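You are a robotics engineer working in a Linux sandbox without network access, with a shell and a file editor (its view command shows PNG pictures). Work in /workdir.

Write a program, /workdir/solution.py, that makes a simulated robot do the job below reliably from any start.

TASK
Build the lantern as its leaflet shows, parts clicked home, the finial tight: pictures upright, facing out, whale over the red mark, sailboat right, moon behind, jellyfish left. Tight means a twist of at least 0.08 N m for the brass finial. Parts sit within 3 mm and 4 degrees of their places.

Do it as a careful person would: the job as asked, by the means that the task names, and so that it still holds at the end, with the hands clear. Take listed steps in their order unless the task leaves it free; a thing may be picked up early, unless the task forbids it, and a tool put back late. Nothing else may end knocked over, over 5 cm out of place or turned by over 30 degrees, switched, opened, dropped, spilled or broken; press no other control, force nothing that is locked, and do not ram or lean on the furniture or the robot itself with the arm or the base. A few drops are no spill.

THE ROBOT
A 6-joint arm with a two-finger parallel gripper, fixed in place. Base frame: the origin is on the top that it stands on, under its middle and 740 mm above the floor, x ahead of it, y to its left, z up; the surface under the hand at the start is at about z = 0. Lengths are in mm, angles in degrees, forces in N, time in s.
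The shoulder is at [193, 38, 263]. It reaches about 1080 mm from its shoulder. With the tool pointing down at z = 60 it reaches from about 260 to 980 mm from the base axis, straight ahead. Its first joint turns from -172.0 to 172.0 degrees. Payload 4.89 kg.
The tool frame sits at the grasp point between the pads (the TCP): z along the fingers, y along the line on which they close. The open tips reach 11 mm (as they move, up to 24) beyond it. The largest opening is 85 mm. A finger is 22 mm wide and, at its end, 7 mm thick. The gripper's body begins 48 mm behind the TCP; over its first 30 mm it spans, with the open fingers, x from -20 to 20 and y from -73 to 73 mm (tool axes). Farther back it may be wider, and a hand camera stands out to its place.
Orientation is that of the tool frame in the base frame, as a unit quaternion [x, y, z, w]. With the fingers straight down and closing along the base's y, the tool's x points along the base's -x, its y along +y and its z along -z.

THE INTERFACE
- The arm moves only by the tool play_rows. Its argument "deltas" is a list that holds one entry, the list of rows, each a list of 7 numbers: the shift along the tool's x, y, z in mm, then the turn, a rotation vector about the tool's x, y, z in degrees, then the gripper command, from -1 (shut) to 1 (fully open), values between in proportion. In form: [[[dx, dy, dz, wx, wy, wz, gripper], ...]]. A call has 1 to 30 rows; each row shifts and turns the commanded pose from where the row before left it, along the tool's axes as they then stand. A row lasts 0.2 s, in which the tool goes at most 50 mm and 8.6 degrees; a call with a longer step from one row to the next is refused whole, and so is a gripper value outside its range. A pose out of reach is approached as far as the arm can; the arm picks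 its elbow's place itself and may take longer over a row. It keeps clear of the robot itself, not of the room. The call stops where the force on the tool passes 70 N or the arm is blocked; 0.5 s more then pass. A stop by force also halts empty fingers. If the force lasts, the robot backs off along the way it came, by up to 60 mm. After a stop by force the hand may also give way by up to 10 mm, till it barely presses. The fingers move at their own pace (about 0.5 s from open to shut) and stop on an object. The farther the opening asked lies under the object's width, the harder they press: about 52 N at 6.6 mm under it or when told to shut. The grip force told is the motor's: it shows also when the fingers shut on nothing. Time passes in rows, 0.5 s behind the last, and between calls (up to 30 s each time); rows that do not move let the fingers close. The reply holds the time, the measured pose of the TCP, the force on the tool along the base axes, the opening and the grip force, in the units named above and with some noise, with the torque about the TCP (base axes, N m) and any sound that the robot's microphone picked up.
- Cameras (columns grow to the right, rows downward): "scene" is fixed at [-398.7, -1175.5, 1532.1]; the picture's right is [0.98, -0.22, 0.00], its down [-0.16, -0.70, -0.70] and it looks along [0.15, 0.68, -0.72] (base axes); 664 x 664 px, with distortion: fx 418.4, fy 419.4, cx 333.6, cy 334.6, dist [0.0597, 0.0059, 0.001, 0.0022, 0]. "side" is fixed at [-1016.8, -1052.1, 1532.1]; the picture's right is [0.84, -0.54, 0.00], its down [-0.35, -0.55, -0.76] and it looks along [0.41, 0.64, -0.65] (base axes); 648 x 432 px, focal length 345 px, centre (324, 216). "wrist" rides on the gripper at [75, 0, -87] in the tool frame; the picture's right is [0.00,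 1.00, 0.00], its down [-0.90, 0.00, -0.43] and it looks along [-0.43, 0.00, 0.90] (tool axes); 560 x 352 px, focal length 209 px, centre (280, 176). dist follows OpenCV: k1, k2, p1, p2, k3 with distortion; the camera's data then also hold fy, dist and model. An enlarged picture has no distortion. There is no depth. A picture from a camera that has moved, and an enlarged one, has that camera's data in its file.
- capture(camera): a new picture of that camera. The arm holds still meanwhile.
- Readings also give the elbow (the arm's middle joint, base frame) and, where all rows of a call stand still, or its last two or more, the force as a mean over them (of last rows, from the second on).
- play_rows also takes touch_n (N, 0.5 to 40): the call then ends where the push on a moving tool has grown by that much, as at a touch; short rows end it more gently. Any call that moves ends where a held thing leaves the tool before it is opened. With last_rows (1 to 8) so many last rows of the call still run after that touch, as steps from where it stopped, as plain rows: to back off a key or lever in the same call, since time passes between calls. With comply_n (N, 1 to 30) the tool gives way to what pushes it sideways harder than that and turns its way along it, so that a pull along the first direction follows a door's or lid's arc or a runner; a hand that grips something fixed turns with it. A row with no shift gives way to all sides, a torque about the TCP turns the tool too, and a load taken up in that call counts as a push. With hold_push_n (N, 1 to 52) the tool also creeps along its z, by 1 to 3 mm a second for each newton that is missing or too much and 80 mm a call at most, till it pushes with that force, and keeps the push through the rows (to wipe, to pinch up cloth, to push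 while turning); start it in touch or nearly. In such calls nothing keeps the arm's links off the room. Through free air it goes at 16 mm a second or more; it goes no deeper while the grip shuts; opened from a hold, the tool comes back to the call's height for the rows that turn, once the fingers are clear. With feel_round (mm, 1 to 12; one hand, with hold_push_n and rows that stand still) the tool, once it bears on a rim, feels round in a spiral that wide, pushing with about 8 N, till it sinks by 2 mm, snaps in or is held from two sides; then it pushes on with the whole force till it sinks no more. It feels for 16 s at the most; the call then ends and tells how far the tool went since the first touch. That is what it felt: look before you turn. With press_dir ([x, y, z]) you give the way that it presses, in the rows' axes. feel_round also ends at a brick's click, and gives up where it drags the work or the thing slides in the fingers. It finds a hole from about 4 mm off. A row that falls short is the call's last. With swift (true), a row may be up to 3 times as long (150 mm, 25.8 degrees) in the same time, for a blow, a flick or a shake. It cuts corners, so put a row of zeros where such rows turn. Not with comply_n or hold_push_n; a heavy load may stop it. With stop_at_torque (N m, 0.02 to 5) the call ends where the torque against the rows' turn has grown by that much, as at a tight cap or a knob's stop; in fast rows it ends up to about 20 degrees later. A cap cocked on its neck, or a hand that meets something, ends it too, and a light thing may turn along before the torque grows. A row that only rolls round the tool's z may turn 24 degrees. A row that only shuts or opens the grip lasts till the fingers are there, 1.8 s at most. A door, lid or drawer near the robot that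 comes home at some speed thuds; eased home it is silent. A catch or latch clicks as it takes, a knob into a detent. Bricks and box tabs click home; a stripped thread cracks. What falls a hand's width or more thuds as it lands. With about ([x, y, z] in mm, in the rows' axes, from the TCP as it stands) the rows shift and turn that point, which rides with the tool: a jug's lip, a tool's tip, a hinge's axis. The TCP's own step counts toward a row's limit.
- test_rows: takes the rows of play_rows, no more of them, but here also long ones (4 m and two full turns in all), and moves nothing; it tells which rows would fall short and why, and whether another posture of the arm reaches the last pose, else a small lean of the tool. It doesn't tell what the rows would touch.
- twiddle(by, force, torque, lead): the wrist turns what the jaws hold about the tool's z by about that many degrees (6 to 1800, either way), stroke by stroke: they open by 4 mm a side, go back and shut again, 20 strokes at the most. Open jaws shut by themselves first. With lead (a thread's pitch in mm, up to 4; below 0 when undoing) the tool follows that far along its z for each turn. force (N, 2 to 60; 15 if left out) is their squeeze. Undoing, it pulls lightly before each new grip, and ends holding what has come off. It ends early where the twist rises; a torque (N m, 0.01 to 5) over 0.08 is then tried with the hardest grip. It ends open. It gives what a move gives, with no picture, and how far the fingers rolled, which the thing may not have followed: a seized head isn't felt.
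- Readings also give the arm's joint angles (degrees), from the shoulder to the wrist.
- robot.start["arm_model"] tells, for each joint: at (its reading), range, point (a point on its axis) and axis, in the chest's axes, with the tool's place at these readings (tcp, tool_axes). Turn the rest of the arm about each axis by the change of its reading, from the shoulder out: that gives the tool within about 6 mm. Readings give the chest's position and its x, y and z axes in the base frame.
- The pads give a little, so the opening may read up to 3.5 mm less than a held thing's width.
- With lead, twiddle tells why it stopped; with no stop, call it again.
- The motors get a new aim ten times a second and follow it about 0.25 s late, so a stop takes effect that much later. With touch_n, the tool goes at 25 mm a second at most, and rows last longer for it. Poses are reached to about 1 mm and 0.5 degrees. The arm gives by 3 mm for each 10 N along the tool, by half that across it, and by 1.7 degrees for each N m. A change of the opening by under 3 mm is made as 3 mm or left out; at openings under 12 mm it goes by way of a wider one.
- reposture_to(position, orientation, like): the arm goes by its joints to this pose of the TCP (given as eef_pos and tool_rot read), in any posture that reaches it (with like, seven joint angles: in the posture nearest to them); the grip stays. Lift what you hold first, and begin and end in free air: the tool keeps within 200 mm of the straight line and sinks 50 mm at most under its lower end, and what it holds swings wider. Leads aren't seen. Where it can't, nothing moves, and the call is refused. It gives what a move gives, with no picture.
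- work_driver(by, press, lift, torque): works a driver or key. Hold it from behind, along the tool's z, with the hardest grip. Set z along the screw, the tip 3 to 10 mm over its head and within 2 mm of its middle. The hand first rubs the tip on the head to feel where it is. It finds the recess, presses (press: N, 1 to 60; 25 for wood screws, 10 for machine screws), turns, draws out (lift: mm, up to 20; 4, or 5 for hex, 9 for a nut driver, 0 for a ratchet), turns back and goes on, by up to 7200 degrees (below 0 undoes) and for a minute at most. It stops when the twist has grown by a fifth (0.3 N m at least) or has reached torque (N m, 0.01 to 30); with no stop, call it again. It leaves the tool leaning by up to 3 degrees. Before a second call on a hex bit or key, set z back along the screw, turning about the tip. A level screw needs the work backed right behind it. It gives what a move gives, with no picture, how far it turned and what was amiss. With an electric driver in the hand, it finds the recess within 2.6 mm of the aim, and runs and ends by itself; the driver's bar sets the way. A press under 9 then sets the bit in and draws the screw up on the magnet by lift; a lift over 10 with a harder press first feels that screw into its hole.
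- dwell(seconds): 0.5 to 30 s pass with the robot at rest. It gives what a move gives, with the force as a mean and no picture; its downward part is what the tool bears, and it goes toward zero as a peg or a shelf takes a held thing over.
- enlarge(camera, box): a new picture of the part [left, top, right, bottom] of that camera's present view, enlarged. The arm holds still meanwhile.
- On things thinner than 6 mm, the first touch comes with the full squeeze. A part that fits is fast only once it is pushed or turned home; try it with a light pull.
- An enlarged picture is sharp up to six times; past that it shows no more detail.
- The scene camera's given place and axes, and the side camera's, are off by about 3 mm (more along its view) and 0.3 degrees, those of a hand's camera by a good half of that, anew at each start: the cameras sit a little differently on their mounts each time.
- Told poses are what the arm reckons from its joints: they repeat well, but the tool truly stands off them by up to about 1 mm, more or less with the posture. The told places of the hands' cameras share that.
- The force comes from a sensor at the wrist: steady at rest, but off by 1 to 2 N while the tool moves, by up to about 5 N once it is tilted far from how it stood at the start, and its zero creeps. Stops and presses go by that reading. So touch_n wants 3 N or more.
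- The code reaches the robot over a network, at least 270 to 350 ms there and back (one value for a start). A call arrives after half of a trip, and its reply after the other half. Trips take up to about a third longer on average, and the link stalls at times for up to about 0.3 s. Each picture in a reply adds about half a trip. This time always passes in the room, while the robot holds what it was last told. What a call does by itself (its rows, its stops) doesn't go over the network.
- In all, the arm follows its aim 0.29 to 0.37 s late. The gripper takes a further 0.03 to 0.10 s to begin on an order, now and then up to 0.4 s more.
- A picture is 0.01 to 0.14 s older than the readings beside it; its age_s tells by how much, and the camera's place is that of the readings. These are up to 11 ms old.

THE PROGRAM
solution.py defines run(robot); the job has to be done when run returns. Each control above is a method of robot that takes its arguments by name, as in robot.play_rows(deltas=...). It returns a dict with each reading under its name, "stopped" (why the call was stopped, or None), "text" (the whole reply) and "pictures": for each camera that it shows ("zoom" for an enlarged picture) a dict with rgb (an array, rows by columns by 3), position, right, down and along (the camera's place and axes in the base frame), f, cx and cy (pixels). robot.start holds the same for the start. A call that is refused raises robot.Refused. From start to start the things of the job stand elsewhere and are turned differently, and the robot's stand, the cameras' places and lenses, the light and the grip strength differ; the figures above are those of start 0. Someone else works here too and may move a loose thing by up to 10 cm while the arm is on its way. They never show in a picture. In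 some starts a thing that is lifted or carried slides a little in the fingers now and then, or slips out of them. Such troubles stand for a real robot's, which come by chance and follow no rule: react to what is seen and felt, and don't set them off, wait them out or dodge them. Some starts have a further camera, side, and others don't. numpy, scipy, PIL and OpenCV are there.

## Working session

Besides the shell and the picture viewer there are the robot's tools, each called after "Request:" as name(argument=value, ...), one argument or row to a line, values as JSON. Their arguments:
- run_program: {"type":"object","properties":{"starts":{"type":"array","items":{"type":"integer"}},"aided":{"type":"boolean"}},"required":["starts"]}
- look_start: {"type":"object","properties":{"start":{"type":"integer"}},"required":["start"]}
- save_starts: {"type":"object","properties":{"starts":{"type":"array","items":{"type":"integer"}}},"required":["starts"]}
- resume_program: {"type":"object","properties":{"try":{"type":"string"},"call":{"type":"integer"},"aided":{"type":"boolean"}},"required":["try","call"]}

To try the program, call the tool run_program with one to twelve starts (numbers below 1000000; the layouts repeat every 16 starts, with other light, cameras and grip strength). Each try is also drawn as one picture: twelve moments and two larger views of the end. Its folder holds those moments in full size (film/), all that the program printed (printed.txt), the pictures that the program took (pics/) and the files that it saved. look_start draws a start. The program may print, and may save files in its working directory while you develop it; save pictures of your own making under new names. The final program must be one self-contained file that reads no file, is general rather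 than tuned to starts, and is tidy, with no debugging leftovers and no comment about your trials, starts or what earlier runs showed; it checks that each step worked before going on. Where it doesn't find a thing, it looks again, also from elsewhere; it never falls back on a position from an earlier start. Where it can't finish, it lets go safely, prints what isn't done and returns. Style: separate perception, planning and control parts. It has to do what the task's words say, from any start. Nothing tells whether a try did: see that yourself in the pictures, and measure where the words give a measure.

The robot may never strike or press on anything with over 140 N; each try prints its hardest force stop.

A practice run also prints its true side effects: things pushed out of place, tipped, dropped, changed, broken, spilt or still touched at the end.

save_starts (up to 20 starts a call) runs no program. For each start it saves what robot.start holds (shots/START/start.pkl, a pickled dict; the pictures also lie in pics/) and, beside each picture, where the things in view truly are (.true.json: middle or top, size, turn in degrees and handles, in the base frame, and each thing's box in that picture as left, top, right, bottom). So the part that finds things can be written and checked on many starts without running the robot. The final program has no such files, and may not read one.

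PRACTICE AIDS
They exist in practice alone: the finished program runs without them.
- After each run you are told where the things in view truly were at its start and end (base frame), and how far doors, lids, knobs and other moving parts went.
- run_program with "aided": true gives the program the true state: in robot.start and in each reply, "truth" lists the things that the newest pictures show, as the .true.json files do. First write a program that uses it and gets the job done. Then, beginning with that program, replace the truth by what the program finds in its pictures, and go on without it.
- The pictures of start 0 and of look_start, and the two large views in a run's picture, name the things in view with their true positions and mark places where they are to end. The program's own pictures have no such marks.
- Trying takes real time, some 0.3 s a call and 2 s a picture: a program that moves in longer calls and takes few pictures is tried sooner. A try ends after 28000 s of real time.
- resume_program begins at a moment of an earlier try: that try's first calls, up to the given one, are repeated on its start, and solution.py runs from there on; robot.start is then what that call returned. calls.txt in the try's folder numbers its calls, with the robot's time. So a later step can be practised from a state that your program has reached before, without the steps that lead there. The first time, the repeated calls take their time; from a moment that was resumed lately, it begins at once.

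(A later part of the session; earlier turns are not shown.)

```bash
cd /workdir/dev; cat src/e_pictures.py src/f_planning.py
```

```text
HALF_TURNS = [turned(np.eye(4), R, PANEL.middle) for R in (np.eye(3), turn(Z, 180), turn(X, 180), turn(Y, 180))]
PICTURE_NAMES = ("whale", "sailboat", "moon", "jellyfish")
PICTURE_SKETCHES = """
.................... .................... #################### ....................
.................... .................... #################### ....................
.................... ..........+......... #################### ........+##+........
.................... ..........++........ ######+..########### ......+######+......
....+.+.+........... ..........+#........ #####+..############ .....+########+.....
.....+++............ .........++#+....... ####+...#####+###### .....##########+....
......+...........+. ........+++##....... ####...+############ ....############....
......+.........+##. ........+++##+...... ###+...+############ ....############....
......+.........+#+. .......+++####...... ###+...+############ ....############....
....+#####++....+#+. .......+++####...... ###+....########+### .....+.+.+.+..+.....
...##########...##.. ......+++++###+..... ###+....+########### .....+.+.+.+..+.....
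..################.. ......+++++####..... ###+.....########### .....+.+.+.+..+.....
.+##.#############.. .....++++++####+.... ####......+######### ....+..+.+..+.+.....
.+###############+.. .....++++++#####.... ####+..........+#### ....+..+.+..+.+.....
..#############+.... ....+++++++#####+... #####+........+##### ....+..+..+.+..+....
...##########+...... ....+++++++##++++... #######......####### ....+..+..+.+..+....
.....+####++........ .......++++++....... #################### ....+..+..+.+.+.....
.................... ...##############+.. ##+################# .....+..+.+.+.+.....
.................... ...+#############... #################### .....+..+.+.+.+.....
..+++....+++....+++. ....############+... #################### .....+..+.+.+.+.....
#################### +++++###########++++ #################### .....+.+.+.+..+.....
#################### ++++++++++++++++++++ ###++++++##++++++### .....+.+.+.+..+.....
#################### ++++++++++++++++++++ ++++++++++++++++++++ .....+.+.+.+........
#################### ++++++++++++++++++++ ++++++++++++++++++++ ....................
"""
PICTURES = {name: np.array([[{"#": 0.0, "+": 0.45, ".": 1.0}[c] for c in row.split()[k]]
                            for row in PICTURE_SKETCHES.split("\n") if row])
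            for k, name in enumerate(PICTURE_NAMES)}


def panel_face(panel, view, known):
    """The brightness of the panel's +x face on the sketches' raster, and which of its cells can be seen."""
    rows, columns = PICTURES["whale"].shape
    cells = grid(np.linspace(PANEL_HEIGHT - 4, 4, 2 * rows), np.linspace(-33.5, 33.5, 2 * columns))
    points = apply(panel.T, np.c_[np.full(len(cells), 1.5), cells[:, 1], cells[:, 0]])
    uv = view.project(points)
    seen = view.inside(uv) & (unit(view.eye - points) @ panel.T[:3, 0] > 0.2)
    for solid in view.fingers:
        seen &= ~solid.hides(apply(inverse(view.tool), points), apply(inverse(view.tool), view.eye))
    for thing in known:
        seen &= ~thing.hides(points, view.eye)
    grey = sample(cv2.GaussianBlur(view.rgb.mean(2).astype(np.float32), (0, 0), 0.8), uv.reshape(2 * rows, -1, 2))
    return np.log(grey.reshape(rows, 2, columns, 2).mean((1, 3)) + 5), seen.reshape(rows, 2, columns, 2).all((1, 3))


def likeness(brightness, seen, sketch):
    """The correlation of a face with a sketch, with slow changes of the light taken out of both."""
    def detail(image):
        mean, weight = (cv2.GaussianBlur(a * seen, (0, 0), 3.5) for a in (image.astype(float), 1.0))
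        return unit((image - mean / (weight + 1e-9))[seen])
    return float(detail(brightness) @ detail(sketch)) if seen.mean() > 0.3 else 0.0


def read_panel(panel, views, known, expected):
    """Tells a panel's picture and its pose, with the picture upright on the +x face.

    If no picture shows, the name is None and the pose is the one most like the expected one.
    """
    options = [Thing(PANEL, panel.T @ flip) for flip in HALF_TURNS]
    faces = [(option, panel_face(option, view, known)) for option in options for view in views]
    score, name, best = max(((likeness(*face, sketch), name, option) for option, face in faces
                             for name, sketch in PICTURES.items()), key=lambda entry: entry[0])
    note("read", score, name)  # DEV
    if score > 0.55:
        return name, best
    shown = [max(face[1].mean() for other, face in faces if other is option) > 0.6 for option in options]
    return None, min(zip(shown, options), key=lambda pair: (pair[0], pair[1].error(expected)[1]))[1]


def upright_picture(panel, view, name):
    """The half turn that sets a panel's picture upright, told from a far camera whose aim is not exact. None if unclear."""
    shifts = [pose(shift) for shift in grid([0], np.arange(-15, 16, 3), np.arange(-24, 25, 3))]
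    scores = [max(likeness(*panel_face(Thing(PANEL, panel.T @ flip @ shift), view, ()), PICTURES[name])
                  for shift in shifts) for flip in HALF_TURNS[::2]]
    note("far picture", *scores)  # DEV
    keep("far", [view], panel)  # DEV
    return HALF_TURNS[::2][np.argmax(scores)] if max(scores) > 0.5 and np.ptp(scores) > 0.08 else None


# ----------------------------------------------------------------------------
# Planning
# ----------------------------------------------------------------------------

COLUMN = np.array([60.0, 0.0, 263.0])   # the first joint's axis, at the shoulder's height
WRIST_OFFSET, TOOL_LENGTH = 134.0, 242.0
MAX_LEAN = 68.0         # of the tool, from straight down
MAX_SWING = 108.0       # of the first joint, before the shoulder meets the robot's pillar
STAND_OFF = 45.0        # from where the hand comes in to a grip, along its fingers
LOOSE_HEIGHT = 68.0     # a loose part that has been moved unseen may stand this high


def pointing_down(yaw):
    """At yaw 0 the camera is on the -x side of the hand."""
    return turn(Z, yaw) @ np.diag([-1.0, 1.0, -1.0])


def lean_of(tool):
    return np.degrees(np.arccos(np.clip(-tool[..., 2, 2], -1, 1)))


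def wrist_of(position, along):
    """The wrist's centre, the elbow's axis and the direction of the last link but one."""
    centre = position - TOOL_LENGTH * along
    dx, dy = centre[..., 0] - COLUMN[0], centre[..., 1] - COLUMN[1]
    bearing = np.arctan2(dy, dx) - np.arcsin(np.minimum(1.0, WRIST_OFFSET / np.hypot(dx, dy)))
    axis = np.stack([-np.sin(bearing), np.cos(bearing), 0 * bearing], -1)
    return centre, axis, unit(np.cross(along, axis))


def roll_of(tool):
    """The angle of the arm's last joint."""
    link = wrist_of(tool[..., :3, 3], tool[..., :3, 2])[2]
    return np.degrees(np.arctan2((link * tool[..., :3, 1]).sum(-1), -(link * tool[..., :3, 0]).sum(-1)))


def strain(tool):
    """How awkward a pose (or each of many) is for the arm; infinite if the joints can't take it."""
    centre, axis, link = wrist_of(tool[..., :3, 3], tool[..., :3, 2])
    lean, swung = lean_of(tool), np.degrees(np.arccos(axis[..., 1]))
    stretch = np.linalg.norm(centre - 100 * link - WRIST_OFFSET * axis - COLUMN, axis=-1)
    possible = ((np.abs(roll_of(tool)) < 172) & (np.abs((tool[..., :3, 2] * axis).sum(-1)) < 0.85)
                & (lean < MAX_LEAN) & (swung < MAX_SWING) & (stretch > 145) & (stretch < 800))
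    return np.where(possible, lean ** 2 / 40 + 10 * np.maximum(0.0, swung - MAX_SWING + 4), np.inf)


def links_clear(tool, relief):
    """Whether the wrist's links stay clear of the things."""
    centre, axis, link = wrist_of(tool[:3, 3], tool[:3, 2])
    joints = np.array([centre - 100 * link - k * axis for k in (-12, 40, 90, 140, 180)])
    return relief.lack(joints[:, None] + grid((-40, 0, 40), (-40, 0, 40), (-60,)), "wide").max() < 0


def line(start, goal, step):
    """Poses along a straight way. The last joint turns evenly, and so never through its stop."""
    lean = rotvec(swing(start[:3, 2], goal[:3, 2]))
    first, last = roll_of(start), roll_of(goal)
    count = max(1, int(np.ceil(np.linalg.norm(goal[:3, 3] - start[:3, 3]) / step)))
    while True:
        poses = [start]
        for share in np.arange(1, count + 1) / count:
            position = start[:3, 3] + share * (goal[:3, 3] - start[:3, 3])
            along = turn(lean, share * np.linalg.norm(lean)) @ start[:3, 2]
            x = -turn(along, first + share * (last - first)) @ wrist_of(position, along)[2]
            poses.append(pose(position, np.c_[x, np.cross(along, x), along]))
        largest = max(np.linalg.norm(rotvec(a[:3, :3].T @ b[:3, :3])) for a, b in zip(poses, poses[1:]))
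        if largest < 8.3:
            return poses[1:]
        count = int(count * largest / 8.3) + 1


WRIST_SKIN = np.vstack([solid.skin(14.0) for solid in WRIST])


@functools.lru_cache(maxsize=None)
def finger_skin(opening):
    return np.vstack([solid.skin(3.0) for solid in fingers(opening)[:4]] + [s.skin(6.0) for s in fingers(opening)[4:]])


def headroom_lacking(tool, relief, opening, load=None, floor=0.0):
    """How far the hand with its load has to rise to be well clear of everything, and of a floor."""
    points = [WRIST_SKIN, finger_skin(round(opening))]
    if load is not None:
        points.append(apply(load.T, load.shape.skin))
    points = apply(tool, np.vstack(points))
    return max(relief.lack(points, "wide"), floor - points[:, 2].min()) + 12.0


def route(start, goal, relief, openings, load=None):
    """Corners of a way: up as far as the things in between call for, across, and down."""
    def at_height(tool, z):
        return shifted(tool, (z - tool[2, 3]) * Z)

    floor = LOOSE_HEIGHT if np.linalg.norm((goal - start)[:2, 3]) > 60 else 0.0
    level = max(headroom_lacking(tool, relief, opening, load, floor) for opening in set(openings)
                for tool in [at_height(start, 0)] + line(at_height(start, 0), at_height(goal, 0), 12.0))
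    return [at_height(start, max(level, start[2, 3])), at_height(goal, max(level, goal[2, 3])), goal]


def viewpoint(target, distance, yaw, aside=0.0, ahead=12.0):
    """The tool pose from which the camera sees the target ahead of its nadir and to its side."""
    R = pointing_down(yaw)
    sight = unit([-np.tan(np.radians(ahead)), np.tan(np.radians(aside)), 1.0])
    return pose(target - R @ (CAMERA + distance * sight), R)


def easy_yaw(point, yaw, period):
    """Of the yaws that differ by the period, the one that suits the wrist and keeps the camera off the leaflet."""
    def effort(option):
        roll = roll_of(pose(point, pointing_down(option)))
        return abs(roll + 50) + 1000 * (abs(roll) > 160)
    return min(yaw + np.arange(0, 360, period), key=effort)


def stereo_views(things, obstacles, relief, yaws):
    """Two tool poses from which the camera sees much of the things, from different sides.

    The first of the yaws is kept unless another one gives a much better sight.
    """
    corners = np.vstack([apply(thing.T, thing.shape.corners) for thing in things])
    target, radius = (corners.min(0) + corners.max(0)) / 2, np.linalg.norm(np.ptp(corners, axis=0)) / 2
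    points = apply(things[0].T, things[0].shape.skin[::len(things[0].shape.skin) // 60 + 1])
    pairs = []
    for yaw in yaws:
        options = []
        for aside in (-27, 27, -14, 14, 0, -38, 38):
            distance = max(170, 115 + 1.5 * radius)
            while headroom_lacking(viewpoint(target, distance, yaw, aside), relief, 85) > 0:
                distance += 10
            tool = viewpoint(target, distance, yaw, aside)
            hidden = np.any([thing.hides(points, apply(tool, CAMERA)) for thing in obstacles], axis=0)
            if abs(roll_of(tool)) < 173:
                options.append((hidden.mean() + distance / 1500, aside, tool))
        pairs += [(a[0] + b[0] + abs(abs(a[1] - b[1]) - 54) / 300 + abs(a[1] + b[1]) / 1000 + 0.3 * (yaw != yaws[0]),
                   [a[2], b[2]]) for a, b in itertools.combinations(options, 2) if abs(a[1] - b[1]) > 20]
    return [pair for _, pair in sorted(pairs, key=lambda entry: entry[0])]


class Pinch:
    """Two opposite faces of a part that the pads can take.

    centre lies between them, axis is their normal and face their half width and height.
    The tips may reach as far as depth beyond the centre, and the pads have to cover the least area.
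    """

    def __init__(self, centre, axis, width, face, depth, least, final=True):
        self.centre, self.axis, self.width = np.array(centre), axis, width
        self.depth, self.least, self.final = depth, least, final
        spread = grid(np.linspace(-face[0], face[0], 5), np.arange(-face[1], face[1] + 0.1))
        self.face = self.centre + spread[:, :1] * np.cross(Z, axis) + spread[:, 1:] * Z
        self.cell = 2 * face[0] / 5

    def grip(self, lean):
        """The tool's pose in the part's frame. At a lean of 0 the fingers come from the part's top."""
        along = turn(self.axis, lean) @ -Z
        return pose(self.centre + (self.depth - tip_depth(self.width)) * along,
                    np.c_[np.cross(self.axis, along), self.axis, along])

    def area(self, grip):
        """How much of a face the pad covers."""
        x, _, z = apply(inverse(grip), self.face).T
        tip = tip_depth(self.width)
        return self.cell * np.sum((np.abs(x) < 11) & (z < tip) & (z > tip - 36))


def directions(count):
    return [turn(Z, 360 * k / count) @ X for k in range(count)]


PINCHES = {
    PUCK: [Pinch((0, 0, 10), axis, 42, (2, 9), depth, 20, depth < 0) for depth in (-0.6, 9) for axis in directions(ROUND)],
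    POST: [Pinch((0, 0, z), axis, 14, (7, min(14, 96 - z, z - 10)), 10, 70, 30 < z < 90)
           for z in (82, 68, 55, 42, 93, 28, 16) for axis in directions(4)],
    PANEL: [Pinch((0, 0, z), axis, 3, (20, 13), 10, 100, z > 70) for z in (75, 13) for axis in (X, -X)]
    + [Pinch((0, 0, z), axis, PANEL_WIDTH, (1.5, 12), 10, 3, False) for axis in (Y, -Y) for z in (75, 58, 30, 13)]
    + [Pinch((0, y, z), axis, 3, (9, 9), 8, 100, False) for y in (28, -28) for z in (78.5, 44, 9.5) for axis in (X, -X)],
    FRAME: [Pinch((x, y, 4.5), sign * unit((x, y, 0)), FRAME_BAR, (20, 4.5), 9, 110)
            for x, y in sides(54 - FRAME_BAR / 2) for sign in (1, -1)],
    ROOF: [Pinch((0, 0, 44), axis, 26, (13, 7), 5.5, 180) for axis in directions(4)],
    FINIAL: [Pinch((0, 0, 10), axis, 22, (2, 4.5), 7, 18) for axis in directions(ROUND)],
}


class Transfer:
    """A way to take a part and put it somewhere: the grip, and the openings before and after."""

    def __init__(self, part, target, grip, width, opening, release, effort):
        self.part, self.target, self.grip, self.effort = part, target, grip, effort
        self.width, self.opening, self.release = width, opening, release

    @property
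    def pick(self):
        return self.part.T @ self.grip

    @property
    def place(self):
        return self.target @ self.grip

    def turn_part(self, flip):
        """Takes into account that the part's frame is another one than was thought."""
        self.part, self.target = Thing(self.part.shape, self.part.T @ flip), self.target @ flip
        self.grip = inverse(flip) @ self.grip


class Drag:
    """A way to slide a part: the tool's pose with the shut tips on it, and the shift."""

    def __init__(self, tool, shift):
        self.tool, self.shift = tool, shift


def alike(a, b):
    return np.linalg.norm((a - b)[:3, 3]) < 10 and np.linalg.norm(rotvec(a[:3, :3].T @ b[:3, :3])) < 20


def stood_off(tool, distance=STAND_OFF):
    return tool @ pose((0, 0, -distance))


class Planner:
    """Plans how one kind of part can be moved among the things of a relief."""

    def __init__(self, shape, relief):
        self.shape, self.relief, self.accesses = shape, relief, {}
        kinds = list(itertools.product(PINCHES[shape], range(-180, 180, 9)))
        self.pinches = [pinch for pinch, _ in kinds]
        self.grips = np.array([pinch.grip(lean) for pinch, lean in kinds])
        self.dislike = np.abs([pinch.centre - self.pinches[0].centre for pinch in self.pinches]) @ (0, 0, 0.5)
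        if shape is PANEL:
            self.dislike += [2 * abs(pinch.centre[1]) for pinch in self.pinches]
        # A final grip puts the part into its seat. All but a post are taken squarely from their top for that.
        self.final = np.array([pinch.final and (lean == 0 or shape is POST) for pinch, lean in kinds])

    def hand_clear(self, tool, opening):
        return (self.relief.lack(apply(tool, WRIST_SKIN), "wide") < -2
                and self.relief.lack(apply(tool, finger_skin(opening))) < 0.2)

    def access(self, T, k):
        """For grip k on the part at this pose: how far the tips stay back, and the opening. None if it is barred."""
        key = (T.tobytes(), k)
        if key not in self.accesses:
            tool = T @ self.grips[k]
            self.accesses[key] = self._access(T, self.pinches[k], self.grips[k]) if links_clear(tool, self.relief) else None
        return self.accesses[key]

    def _access(self, T, pinch, grip):
        spare = -0.2 if self.shape is PANEL else 0.8
        tips = np.vstack([finger_skin(min(85, round(pinch.width + gap))) for gap in (0, 5)])
        tips, back = tips[tips[:, 2] > tip_depth(pinch.width) - 25], 0.0
        for _ in range(4):
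            lack = (self.relief.lack(apply(T @ stood_off(grip, back), tips)) + spare) / -(T @ grip)[2, 2]
            if lack < 0.1:
                break
            back += lack
        grip = stood_off(grip, back)
        if lack > 0.1 or pinch.area(grip) < pinch.least:
            return None
        for opening in (min(85, round(pinch.width + gap)) for gap in (18, 13, 8, 5)):
            if all(self.hand_clear(stood_off(T @ grip, way), opening) for way in (0.3, 15, 30, 45)):
                own = apply(inverse(grip), self.shape.skin)
                fits = all(solid.distance(own).min() > 0.5 for solid in fingers(round(pinch.width))[4:] + WRIST)
                return (back, opening) if fits else None
        return None

    def pick_efforts(self, part):
        """The effort of each grip, things in the way aside."""
        picks = part.T @ self.grips
        cant = np.abs(picks[:, 2, 1])
        efforts = strain(picks) + 150 * cant + 0.1 * np.abs(roll_of(picks) + 50) + self.dislike
        return np.where((cant < 0.62) | (self.shape is PANEL), efforts, np.inf)

    def freedom(self, part):
        """In how many ways the part can be gripped."""
        return sum(bool(self.access(part.T, k)) for k in np.flatnonzero(self.pick_efforts(part) < 150))

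    def transfers(self, part, targets, final=False):
        """Yields workable transfers to any of the targets, the easiest first."""
        part = part.levelled()
        efforts = self.pick_efforts(part)
        usable = np.flatnonzero(np.isfinite(efforts) & (self.final | (not final)))
        if len(targets) > 50:
            usable = np.array([k for k in usable if self.access(part.T, k)], int)
        picks, places = part.T @ self.grips[usable], np.reshape(targets, (-1, 1, 4, 4)) @ self.grips[usable]
        spin = np.degrees(np.arccos(np.clip((picks[:, :3, 1] * places[..., :3, 1]).sum(-1), -1, 1)))
        way = np.linalg.norm(picks[:, :3, 3] - places[..., :3, 3], axis=-1)
        efforts = efforts[usable] + strain(places) + 0.15 * spin + 0.03 * way
        options = np.argwhere(np.isfinite(efforts) & (np.abs(places[..., 2, 1]) < 0.1))
        for t, g in options[np.argsort(efforts[tuple(options.T)])]:
            k, width = usable[g], self.pinches[usable[g]].width
            there = self.access(targets[t], k)
            here = there and self.access(part.T, k)
            if here:
                yield Transfer(part, targets[t], stood_off(self.grips[k], max(here[0], there[0])), width,
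                               here[1], min(there[1], width + 13), efforts[t, g])

    def stands(self, places, seats):
        """Those of the places from which the part can go straight into its seat."""
        verdicts = {}
        for T in places:
            key = (T[:3, 3].round().tobytes(), round(yaw_of(T)) % (360 // self.shape.fold))
            if key not in verdicts:
                verdicts[key] = any(self.transfers(Thing(self.shape, T), seats, True))
            if verdicts[key]:
                yield T

    def detours(self, part, rests, stands, seats):
        """Transfers to resting places from which the part can go on to a stand or its seat, the easiest first.

        After them come those to where it can be gripped in the most ways.
        """
        firsts, plans = {}, []
        for transfer in self.transfers(part, rests):
            if firsts.setdefault(transfer.target.tobytes(), transfer) is transfer:
                there = Thing(self.shape, transfer.target)
                onward = next(itertools.chain(self.transfers(there, seats, True), self.transfers(there, stands)), None)
                plans += [(transfer.effort + 2 * onward.effort, transfer)] if onward else []
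            if len(plans) > 14 or len(firsts) > 150:
                break
        yield from (transfer for _, transfer in sorted(plans, key=lambda plan: plan[0]))
        yield from sorted(firsts.values(), key=lambda transfer: -self.freedom(Thing(self.shape, transfer.target)))

    def stopovers(self, part, places, rests):
        """Transfers to those of the places from which the part can be laid down."""
        yield from self.transfers(part, [T for T in places if any(self.transfers(Thing(self.shape, T), rests))])

    def drags(self, part, rests):
        """Yields drags that slide the part to where it can be taken, the shortest first."""
        def clear(tool):
            return strain(tool) < 80 and links_clear(tool, self.relief) and self.hand_clear(tool, 0)

        skin, top = apply(part.T, self.shape.skin), Relief([part], part.middle)
        spots = np.unique(np.round((skin - part.middle)[:, :2] / 14) * 14, axis=0) + part.middle[:2]
        spots = [spot for spot in spots if top.lack(np.array([[*spot, 0.0]]), "inner") > 0]
        tips = finger_skin(0)[finger_skin(0)[:, 2] > tip_depth(0) - 8]
        tools = [pose((*spot, 0), turn(axis, lean) @ pointing_down(yaw)) for spot in spots for yaw in range(0, 360, 45)
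                 for axis, lean in [(X, 0)] + list(itertools.product(directions(8), (25, 48)))]
        tools = [stood_off(tool, tip_depth(0)) for tool in tools]
        tools = [shifted(tool, top.lack(apply(tool, tips), "exact") * Z) for tool in tools]
        tools.sort(key=lambda tool: strain(tool) + np.linalg.norm(apply(tool, tip_depth(0) * Z) - part.middle))
        tools = list(itertools.islice((tool for tool in tools if clear(tool) and clear(stood_off(tool))), 30))
        for shift in (way * direction for way in (25, 50, 80, 120, 170) for direction in directions(12)):
            sweep = np.linspace(0, 1, int(np.linalg.norm(shift) / 6) + 1)[1:, None] * shift
            if self.relief.lack(skin + sweep[:, None], "inner").max() < 1.0:
                tool = next((tool for tool in tools if all(clear(shifted(tool, by)) for by in sweep[::-3])), None)
                moved = Thing(self.shape, shifted(part.T, shift)).at_rest(self.relief).levelled()
                if tool is not None and self.freedom(moved) > 1 and any(self.transfers(moved, rests)):
                    yield Drag(tool, shift)


def free_spots(shape, relief, jig, near, count):
    """Level places with room for the part, near a point and apart from each other."""
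    size = 2 * int(max(0.7 * shape.radius, 24)) + 1
    kernel = np.ones((size, size), np.uint8)
    high, low = cv2.dilate(relief.exact, kernel), cv2.erode(relief.exact, kernel)
    crowd = cv2.dilate(relief.exact, np.ones((size + 70, size + 70), np.uint8))
    spots = apply(jig.T, grid(np.arange(-150, 141, 10), np.arange(-370, 281, 10), [0]))
    x, y = np.round(spots[:, :2] - relief.origin).astype(int).T
    spots[:, 2] = high[x, y]
    effort = np.linalg.norm(spots - near, axis=1) + 2 * crowd[x, y]
    usable = (high[x, y] - low[x, y] < 0.5) & (high[x, y] < jig.T[2, 3] + 1)
    chosen = []
    for spot in spots[usable][np.argsort(effort[usable])]:
        if len(chosen) < count and all(np.linalg.norm(spot - other) > 55 for other in chosen):
            chosen.append(spot)
    return chosen


def resting_places(shape, relief, spots):
    """Poses in which the shape rests at one of the spots, turned all ways."""
    poses = []
    for spot, tilt, yaw in itertools.product(spots, shape.rests, range(0, 360, 30)):
        R = turn(Z, yaw) @ turn(Y, tilt)
        below = (shape.corners @ R.T)[:, 2].min()
        poses.append(pose(spot - (R @ shape.middle) * (1, 1, 0) - below * Z, R))
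    return [T for T in poses if relief.lack(apply(T, shape.skin), "wide") < 0.5]
```

```bash
cd /workdir/dev; cat src/g_control.py; sed -n 1,330p src/h_job.py
```

```text
# ----------------------------------------------------------------------------
# Control
# ----------------------------------------------------------------------------

class Hand:
    """Moves, grips and looks. It keeps track of the pose that the arm has been told: its aim."""

    def __init__(self, robot):
        self.robot = robot
        self.order = 85.0           # the opening asked of the fingers
        self.load = None            # the held part, in the tool frame
        self.width = 0.0            # its width between the pads
        self.clicks = 0
        self.read(robot.start)
        picture = robot.start["pictures"]["wrist"]
        self.told_mount = self.mount = inverse(self.pose) @ told_place(picture)
        self.lens = View(picture, self.pose, self.opening, self.mount)
        self.room = self.fixed_view(robot.start["pictures"]["scene"])

    def read(self, reply, aim=None):
        self.pose = pose(reply["eef_pos"], Rotation.from_quat(reply["tool_rot"]).as_matrix())
        self.force, self.opening = np.array(reply["ft_force"], float), reply["opening"]
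        self.stopped = reply["stopped"] or ("out of reach" if "out of reach" in reply["text"] else "")
        self.aim = self.pose if aim is None or self.stopped else aim
        self.clicks += bool(re.search(r"heard:.*(snap|click)", reply["text"]))
        note_reply(self, reply)  # DEV
        if self.load is not None and ("left the tool" in self.stopped or self.opening < 0.5 * self.width):
            place, self.load = self.load.moved(self.pose), None
            raise Dropped(place)

    def rows(self, poses):
        steps = [inverse(a) @ b for a, b in zip([self.aim] + poses, poses)]
        order = np.clip(self.order / 42.5 - 1, -1, 1)
        return [[float(v) for v in (*step[:3, 3], *rotvec(step[:3, :3]), order)] for step in steps]

    def play(self, poses, **options):
        """Runs through the poses. Returns whether the arm was stopped on its way."""
        for first in range(0, len(poses), 30):
            part = poses[first:first + 30]
            self.read(self.robot.play_rows(deltas=[self.rows(part)], **options), part[-1])
            if self.stopped:
                return True
        return False

    def can_reach(self, corners):
        """Asks the robot whether the straight ways through these poses are in reach."""
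        legs = [line(a, b, 50.0) for a, b in zip([self.aim] + corners, corners) if np.abs(a - b).max() > 0.003]
        stride = next(n for n in itertools.count(1) if sum(-(-len(leg) // n) for leg in legs) <= 30)
        rows = self.rows([tool for leg in legs for tool in leg[::-stride][::-1]])
        try:
            return not rows or "would fall short" not in self.robot.test_rows(deltas=[rows])["text"]
        except self.robot.Refused:
            return False

    def move(self, *corners, step=None):
        """A move through free air that ends at rest."""
        step, poses = step or (40.0 if self.load is None else 22.0), []
        for start, goal in zip((self.aim,) + corners, corners):
            if np.abs(start - goal).max() > 0.002:
                way = [start] + line(start, goal, step)
                poses += way[1:-1] + line(way[-2], goal, 0.4 * step) + [goal]
        poses += [corners[-1]] * (2 if len(poses) > 3 else 1)
        if self.play(poses):
            raise Trouble("a move fell short: " + self.stopped)
        error = self.pose[:3, 3] - self.aim[:3, 3]
        if np.linalg.norm(error) > 2.5 or angle_between(self.pose[:3, 0], self.aim[:3, 0]) > 1:
            self.aim = self.pose
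        else:
            self.aim = shifted(self.aim, 0.4 * error)

    def settle(self, goal, point=(0, 0, 0)):
        """Goes to a pose nearby, and corrects a point of the tool that stays too far off sideways."""
        self.move(goal, step=10.0)
        for _ in range(3):
            error = apply(goal, point) - apply(self.pose, point)
            if np.linalg.norm(error[:2]) < 0.55:
                break
            self.move(shifted(self.aim, 0.8 * error))

    def feel(self, by, force, step):
        """Shifts the tool until it meets something. Returns how far it stayed short."""
        goal = self.pose[:3, 3] + by
        count = int(np.ceil(np.linalg.norm(by) / step))
        self.play([shifted(self.aim, by * k / count) for k in range(1, count + 1)], touch_n=force)
        return float((goal - self.pose[:3, 3]) @ unit(by))

    def nudge(self, by):
        self.play([shifted(self.aim, by)])

    def press(self, way, limit, zero, steps=18):
        """Pushes along the way, giving way sideways, until a click or the limit. Returns whether it clicked."""
        clicks, inward = self.clicks, unit((COLUMN - self.pose[:3, 3]) * (1, 1, 0))
        for _ in range(steps):
            force = self.force - zero
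            push = -force @ way
            if self.clicks > clicks or push > limit or self.stopped and push > limit - 15 > 0:
                break
            depth = np.clip(0.3 * (limit + 2 - push), 1.0, 3.0)
            self.nudge(depth * way + 0.12 * (force + push * way) + 0.15 * depth * inward * (push > 5))
        self.relax(zero)
        return self.clicks > clicks

    def relax(self, zero):
        """Gives way until the tool hardly bears on anything."""
        for _ in range(5):
            force = self.pose[:3, :3].T @ (self.force - zero)
            if np.linalg.norm(force) < 4:
                break
            self.nudge(self.pose[:3, :3] @ (force * (0.13, 0.13, 0.27)))

    def grip(self, opening):
        self.order = opening
        self.play([self.aim])

    def let_go(self, opening):
        self.load = None
        self.grip(opening)

    def twiddle(self, by, torque, lead):
        """Turns what stands between the fingers. Returns by how much."""
        reply = self.robot.twiddle(by=by, force=15, torque=torque, lead=lead)
        self.read(reply)
        return reply.get("fingers rolled", 0.0)

    def look(self, points=None):
        """A picture of the hand camera, enlarged around the points if any are given."""
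        if points is None:
            reply = self.robot.capture(camera="wrist")
            picture = reply["pictures"]["wrist"]
        else:
            full = self.lens.size
            uv = np.clip(self.lens.project(apply(self.lens.tool @ inverse(self.pose), points)), 0, full)
            size = full * np.clip(np.max(np.ptp(uv, axis=0) / full), 0.17, 1.0)
            corner = np.clip((uv.min(0) + uv.max(0) - size) / 2, 0, full - size)
            reply = self.robot.enlarge(camera="wrist", box=[int(round(v)) for v in (*corner, *(corner + size))])
            picture = reply["pictures"]["zoom"]
        note_picture(self, reply, picture)  # DEV
        self.pose = pose(self.pose[:3, 3], told_place(picture)[:3, :3] @ self.told_mount[:3, :3].T)
        return View(picture, self.pose, self.opening, self.mount)

    def fixed_view(self, picture):
        return View(picture, self.pose, self.opening, inverse(self.pose) @ told_place(picture))

    def look_from_room(self, point):
        """A picture of the scene camera, enlarged around the point."""
        size = self.room.size / 6
        corner = np.clip(self.room.project(point) - size / 2, 0, self.room.size - size)
        reply = self.robot.enlarge(camera="scene", box=[int(round(v)) for v in (*corner, *(corner + size))])
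        return self.fixed_view(reply["pictures"]["zoom"])


class Step:
    """A part's place on its support, how deep it goes in from the first touch, and whether it clicks."""

    def __init__(self, name, shape, support, seat, entry, clicks=False):
        self.name, self.shape, self.support = name, shape, support
        self.seat, self.entry, self.clicks = seat, entry, clicks


STEPS = [Step("LED puck", PUCK, "base", pose((0, 0, SOCKET_FLOOR)), 10, True)]
STEPS += [Step(f"post {k + 1}", POST, "base", pose((*at, SOCKET_FLOOR)), 10, True) for k, at in enumerate(four(PITCH))]
STEPS += [Step(picture + " panel", PANEL, "base", upright(turn(Z, yaw) @ (PITCH, 0, BASE_HEIGHT), yaw),
               SOCKET_FLOOR + POST_LENGTH - BASE_HEIGHT)
          for picture, yaw in (("whale", 180), ("sailboat", -90), ("moon", 0), ("jellyfish", 90))]
STEPS += [Step("top frame", FRAME, "base", pose((0, 0, SOCKET_FLOOR + POST_SHOULDER)), 7),
          Step("roof", ROOF, "top frame", pose((0, 0, FRAME_HEIGHT - ROOF_SPIGOT)), ROOF_SPIGOT, True),
          Step("finial", FINIAL, "roof", pose((0, 0, ROOF_BOSS)), ROOF_HEIGHT - ROOF_BOSS)]

HOLDERS = {POST: (POST_HOLES, 9), PANEL: (PANEL_SLOTS, 15), FRAME: ([FRAME_REST], 0)}   # places and depth
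OFFSETS = [(0, 0), (0, 0)] + [(r * x, r * y) for r in (1.1, 2.2) for x, y in sides(1) + four(0.8)]
RISES = (35, 45)        # how far above its seat a panel that is held by its edges is let go
TIGHT = 0.125           # N m
THREAD_PITCH = 1.0


def around(things, margin):
    """Points that frame the things in a picture."""
    corners = np.vstack([apply(thing.T, thing.shape.corners) for thing in things])
    return np.vstack([corners + margin * side * axis for axis in (X, Y) for side in (1, -1)])


class Scene:
    """Knows where the things are, takes the hand about among them and looks for them."""

    def __init__(self, hand):
        self.hand = hand
        self.parts = {}         # where each thing was last seen; a held or lost one is left out
        self.lost_at = {}       # where a part left the fingers
        self.read = set()       # the panels whose pose is known from their picture
        self.built = []         # the parts that are in the lantern

    @property
    def jig(self):
        return self.parts["jig"]

    def known(self, *but):
        return [part for name, part in self.parts.items() if name not in but]

    def relief(self, *but):
        return Relief(self.known(*but), self.jig.middle)

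    def seat_of(self, step):
        return Thing(step.shape, self.parts[step.support].T @ step.seat)

    def over_lantern(self, part):
        return np.linalg.norm((part.middle - self.parts["base"].middle)[:2]) < 60

    def vacant(self, places, *but):
        return [place for place in places if all(other.shape is not place.shape or other.error(place)[0] > 25
                                                 for other in self.known(*but))]

    def holders(self, shape, *but):
        """The jig's free places for this kind of part."""
        return self.vacant([Thing(shape, self.jig.T @ pose(place)) for place in HOLDERS.get(shape, [()])[0]], *but)

    def seats(self, shape, *but):
        """The lantern's free places for this kind of part."""
        return self.vacant([self.seat_of(step) for step in STEPS if step.shape is shape], *but)

    def way_to(self, goal, opening=85):
        return route(self.hand.aim, goal, self.relief(), (self.hand.opening, opening), self.hand.load)

    def travel(self, goal, opening=None):
        hand = self.hand
        opening = hand.order if opening is None else opening
        up, across, down = self.way_to(goal, opening)
        if opening == hand.order:
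            hand.move(up, across, down)
        else:
            if up[2, 3] > hand.aim[2, 3] + 1:
                hand.move(up)
            hand.order = opening
            hand.move(across, down)

    def find_base(self):
        """Looks from where the hand is, from above anything roof-coloured, then all round the robot."""
        hand, height = self.hand, 360.0
        _, _, stats, centres = cv2.connectedComponentsWithStats(colour_mask(hand.room.rgb, ROOF).astype(np.uint8))
        hints = hand.room.at_height(centres[1:][np.argsort(-stats[1:, cv2.CC_STAT_AREA])][:8], 30.0)
        bearings = [np.arctan2(y, x) for x, y, _ in hints if 300 < np.hypot(x, y) < 950][:2]
        here = np.arctan2(hand.pose[1, 3], hand.pose[0, 3])
        bearings += sorted(np.radians(np.arange(-90, 91, 22.5)), key=lambda b: abs(b - here))
        score, base = search_base(hand.lens)
        note("find base", score, base)  # DEV
        for bearing in bearings:
            if score > 0.55:
                break
            spot = np.array([600 * np.cos(bearing), 600 * np.sin(bearing), height])
            goal = pose(spot, pointing_down(np.degrees(bearing) + 60))
            for swing_by in (0, 15, 30):
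                clear = turned(hand.aim, turn(Z, -np.sign(here) * swing_by), COLUMN)
                corners = [clear, shifted(clear, (height - clear[2, 3]) * Z), goal]
                if hand.can_reach(corners):
                    hand.move(*corners)
                    score, base = search_base(hand.look())
                    break
            note("find base", score, base)  # DEV
        if score <= 0.55:
            raise Stuck("the base is nowhere to be seen")
        return base

    def measure_base(self, base):
        """Measures the base and the camera's mount from all round. Returns the base and the pictures."""
        hand, views = self.hand, []
        for round_ in range(3):
            self.parts = {"leaflet": Thing(KEEP_OUT, base.T @ BEHIND_JIG), "jig": Thing(JIG, base.T), "base": base}
            for distance, spin, aside, ahead in [(330, 0, 20, 8), (240, -90, 0, 14), (330, -180, -20, 8),
                                                 (240, -180, 0, 14), (240, 0, 0, 14)]:
                self.travel(viewpoint(base.middle, distance - 20 * round_, yaw_of(base.T) + spin, aside, ahead), 85)
                views = views[-4:] + [hand.look(around([base], 22))]
            hand.mount, base = calibrate(base, views, hand.told_mount)
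            keep("calibrate", views, base)  # DEV
            note("mount", hand.mount[:3, 3], rotvec(hand.mount[:3, :3] @ hand.told_mount[:3, :3].T), agreement(base, views))  # DEV
            if agreement(base, views) > SURE - 0.06 * round_:
                return base, views
        raise Stuck("the base could not be measured")

    def survey(self):
        """Finds the base in its jig, the leaflet and the parts."""
        base, views = self.measure_base(self.find_base())
        wide = self.overviews(0)
        jig = fit(Thing(JIG, base.T), views + wide, (2, 2, 0.01, 0.01, 0.01, 1), 2.0, [base], pivot=base.middle)
        keep("survey", wide, jig)  # DEV
        self.parts.update({"jig": jig, "base": base, "top frame": Thing(FRAME, jig.T @ pose(FRAME_REST))})
        self.parts.update({f"post {k + 1}": Thing(POST, jig.T @ pose(at)) for k, at in enumerate(POST_HOLES)})
        self.parts.update({f"panel {k + 1}": Thing(PANEL, jig.T @ pose(at)) for k, at in enumerate(PANEL_SLOTS)})
        score, leaflet = search_leaflet(wide, self.known("leaflet"), jig)
        note("leaflet", score, leaflet)  # DEV
        if score > SURE:
            self.parts["leaflet"] = Thing(KEEP_OUT, leaflet.T)
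        for name, shape in (("roof", ROOF), ("finial", FINIAL), ("LED puck", PUCK)):
            for score, part in search_table(shape, wide, self.known(), jig)[:1]:
                note("survey", name, score, part)  # DEV
                if score > 0.3:
                    self.parts[name] = part

    def overviews(self, round_, near=None):
        """Pictures of the whole work area, or of its part near a point; other ones in each round."""
        if near is None:
            places = [(-40, 0), (-40, 170), (-20, -260)] if round_ % 2 == 0 else [(40, -330), (-110, -100), (50, 130)]
            places = apply(self.jig.T, np.c_[places, np.zeros(3)])
        else:
            places = near + 20 * self.jig.T[:3, 0] + np.array(directions(3)) @ turn(Z, 60 * (round_ + 1)) * 85
        views = []
        for place in places:
            goal = pose((*place[:2], 250 + 15 * round_), pointing_down(easy_yaw(place, yaw_of(self.jig.T), 360)))
            goal = shifted(goal, max(0.0, headroom_lacking(goal, self.relief(), 85)) * Z)
            if self.hand.can_reach(self.way_to(goal)):
                self.travel(goal, 85)
                views.append(self.hand.look(None if near is None else near + grid((-130, 130), (-170, 170), [0])))
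        return views

    def close_views(self, name, things):
        """Two enlarged pictures of a part, from different sides."""
        part, hand = things[0], self.hand
        if part.shape is PANEL and tilt_of(part.T) % 150 < 30:
            yaws = [easy_yaw(part.middle, yaw_of(part.T) + 90, 180)]
        else:
            yaws = [yaw_of(self.jig.T) + spin for spin in (0, 90, -90, 180)]
        for first, second in stereo_views(things, self.known(name), self.relief(), yaws)[:12]:
            if np.linalg.norm(second - hand.aim) < np.linalg.norm(first - hand.aim):
                first, second = second, first
            if hand.can_reach(self.way_to(first) + route(first, second, self.relief(), (85,))):
                views = []
                for goal in (first, second):
                    self.travel(goal, 85)
                    views.append(hand.look(around(things, 14)))
                return views
        return []

    def refit(self, support, views, leeway, loose=()):
        """Measures a support anew, with what is built on it. Returns how it has moved."""
        posts = [name for name in self.built if support == "base" and self.parts[name].shape is POST]
        group = [self.parts[name] for name in [support] + posts]
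        others = self.known(support, *posts) + list(loose)
        motion = fit_together(group, views, (leeway, leeway, 0.03, 0.005, 0.005, 0.3 * leeway), 1.2, others)
        score = agreement(group[0].moved(motion), views, others + group[1:])
        note("support", support, score, group[0].moved(motion), "by", apply(motion, group[0].middle) - group[0].middle)  # DEV
        if score < 0.7 * FAIR:
            return np.eye(4)
        for name in {"base": ["base"] + self.built, "jig": []}.get(support, [support]):
            self.parts[name] = self.parts[name].moved(motion)
        return motion

    def examine(self, step, name, guess):
        """Measures a part from close by. Returns it with the pictures, or None if it isn't there."""
        self.parts[name] = guess
        at_lantern = self.over_lantern(guess)
        views = self.close_views(name, [guess, self.parts[step.support]] if at_lantern else [guess])
        if views and at_lantern:
            self.refit(step.support, views, 2.0)
        del self.parts[name]
        if not views:
            return None
        score, part = measure(guess, views, self.known(), self.relief(), self.holders(step.shape) + self.seats(step.shape))
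        note("examine", name, score, part, "guess", guess)  # DEV
        keep("examine " + name, views, part, self.known())  # DEV
        twin = any(other.shape is part.shape and other.error(part)[0] < 6 for other in self.parts.values())
        return (part, views) if score > FAIR and not twin else None

    def guesses(self, step):
        """Yields names and poses under which the part may be found: the last known first, then those of a search."""
        near = self.lost_at.get(step.name)
        if step.name in self.parts:
            near = self.parts[step.name].middle
            yield step.name, self.parts[step.name]
        elif step.shape is PANEL and near is None:
            yield from [(name, part) for name, part in self.parts.items() if name.startswith("panel")]
        for round_, near in enumerate([None] * 2 if near is None else [near * (1, 1, 0)] * 2 + [None] * 2):
            views = self.overviews(round_, near)
            likely = self.holders(step.shape) + self.seats(step.shape)
            found = search_table(step.shape, views, self.known(), self.jig, likely, near) if views else []
            keep("search " + step.name, views, found[0][1] if found else None, self.known())  # DEV
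            note("search", step.name, *[x for f in found[:3] for x in f])  # DEV
            tried = []
            for score, part in found:
                if score > 0.3 and len(tried) < 2 and all(part.error(other)[0] > 15 for other in tried):
                    tried.append(part)
                    yield step.name, part

    def locate(self, step):
        """The step's part, freshly measured, with the pictures of it."""
        for name, guess in self.guesses(step):
            found = self.examine(step, name, guess)
            if found:
                part, views = found
                if step.shape is PANEL:
                    picture, part = read_panel(part, views, self.known(), guess)
                    if picture:
                        name = picture + " panel"
                        self.read.add(name)
                    elif part.error(guess)[1] > 45:
                        self.read.discard(name)
                self.parts[name] = part
                if name == step.name:
                    return part, views
            self.read.discard(step.name)
        raise Stuck(f"the {step.name} is nowhere to be seen")


class Builder:
    """Works through the leaflet's steps."""

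    def __init__(self, robot):
        self.hand = Hand(robot)
        self.scene = Scene(self.hand)
        self.transfer = None    # the one under way
        self.moving = None      # the step whose part it moves
        self.failed = []        # tool poses of the grips that came to nothing
        self.visited = []       # the poses from which the present part was to be taken
        self.fastened = set()

    def choose(self, transfers, relief):
        """The first of the transfers that the arm can carry out, or None. One that failed before comes last."""
        def reachable(tool, way):
            if not any(alike(tool, other) for other in refused) and self.hand.can_reach(way):
                return True
            refused.append(tool)
            return False

        refused, fallback = [], None
        for transfer in itertools.islice(transfers, 300):
            repeated = any(alike(transfer.pick, tool) for tool in self.failed)
            if repeated and fallback:
                continue
            load = Thing(transfer.part.shape, inverse(transfer.grip))
            there = self.scene.way_to(stood_off(transfer.pick), transfer.opening) + [transfer.pick]
            onward = route(transfer.pick, transfer.place, relief, (transfer.width,), load) + [stood_off(transfer.place)]
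            if reachable(transfer.pick, there) and reachable(transfer.place, there + onward):
                if not repeated:
                    return transfer
                fallback = transfer
        return fallback

    def plan(self, step, part):
        """The part's next transfer: into the lantern if it can, or else to a place that brings it nearer to that.

        If it can't be gripped, the answer is a drag, or None.
        """
        def flipped(poses, flips):
            return [T @ flip for T in poses for flip in flips]

        scene, shape, relief = self.scene, step.shape, self.scene.relief(step.name)
        planner, seats, mouths = Planner(shape, relief), scene.seat_of(step).twins(), []
        self.visited.append(part)
        rests = [T for T in resting_places(shape, relief, free_spots(shape, relief, scene.jig, part.middle, 10))
                 if all(max(Thing(shape, T).error(old)) > 20 for old in self.visited)]
        holders = [T for place in scene.holders(shape, step.name) for T in place.twins()]
        stands = list(planner.stands([T for T in rests if tilt_of(T) < 1], seats)) + holders
        if shape is PANEL:
            # Taken by its edges, a panel can only be started in its grooves. If unread, either end may be its top.
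            ends = HALF_TURNS[:1] if step.name in scene.read else HALF_TURNS[::2]
            mouths = flipped([shifted(seats[0], rise * Z) for rise in RISES], ends)
            stands += [shifted(bay.T, rise * Z) for bay in scene.seats(PANEL, step.name) for rise in RISES]
            stands = flipped(flipped(stands, ends), HALF_TURNS[:2])
            seats = seats if step.name in scene.read else []
        for transfers in (planner.transfers(part, seats, True), planner.transfers(part, mouths),
                          planner.transfers(part, stands), planner.detours(part, rests, mouths + stands, seats),
                          planner.stopovers(part, flipped(holders, HALF_TURNS[2:]) if shape is PANEL else [], rests)):
            transfer = self.choose(transfers, relief)
            if transfer:
                return transfer
        for drag in planner.drags(part, rests):
            way = scene.way_to(stood_off(drag.tool), 0) + [drag.tool, shifted(drag.tool, drag.shift)]
            if not any(alike(drag.tool, tool) for tool in self.failed) and self.hand.can_reach(way):
                return drag
        return None

    def drag(self, name, drag):
        """Slides a part along under the shut finger tips."""
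        hand, scene = self.hand, self.scene
        self.failed.append(drag.tool)
        scene.travel(stood_off(drag.tool), 0)
        hand.settle(stood_off(drag.tool, 10))
        hand.feel(14 * hand.pose[:3, 2], 4, 1.5)
        hand.nudge(-2 * Z)
        start = hand.pose[:3, 3]
        hand.feel(drag.shift, 18, 5.0)
        part = scene.parts.pop(name).moved(pose((hand.pose[:3, 3] - start) * (1, 1, 0)))
```

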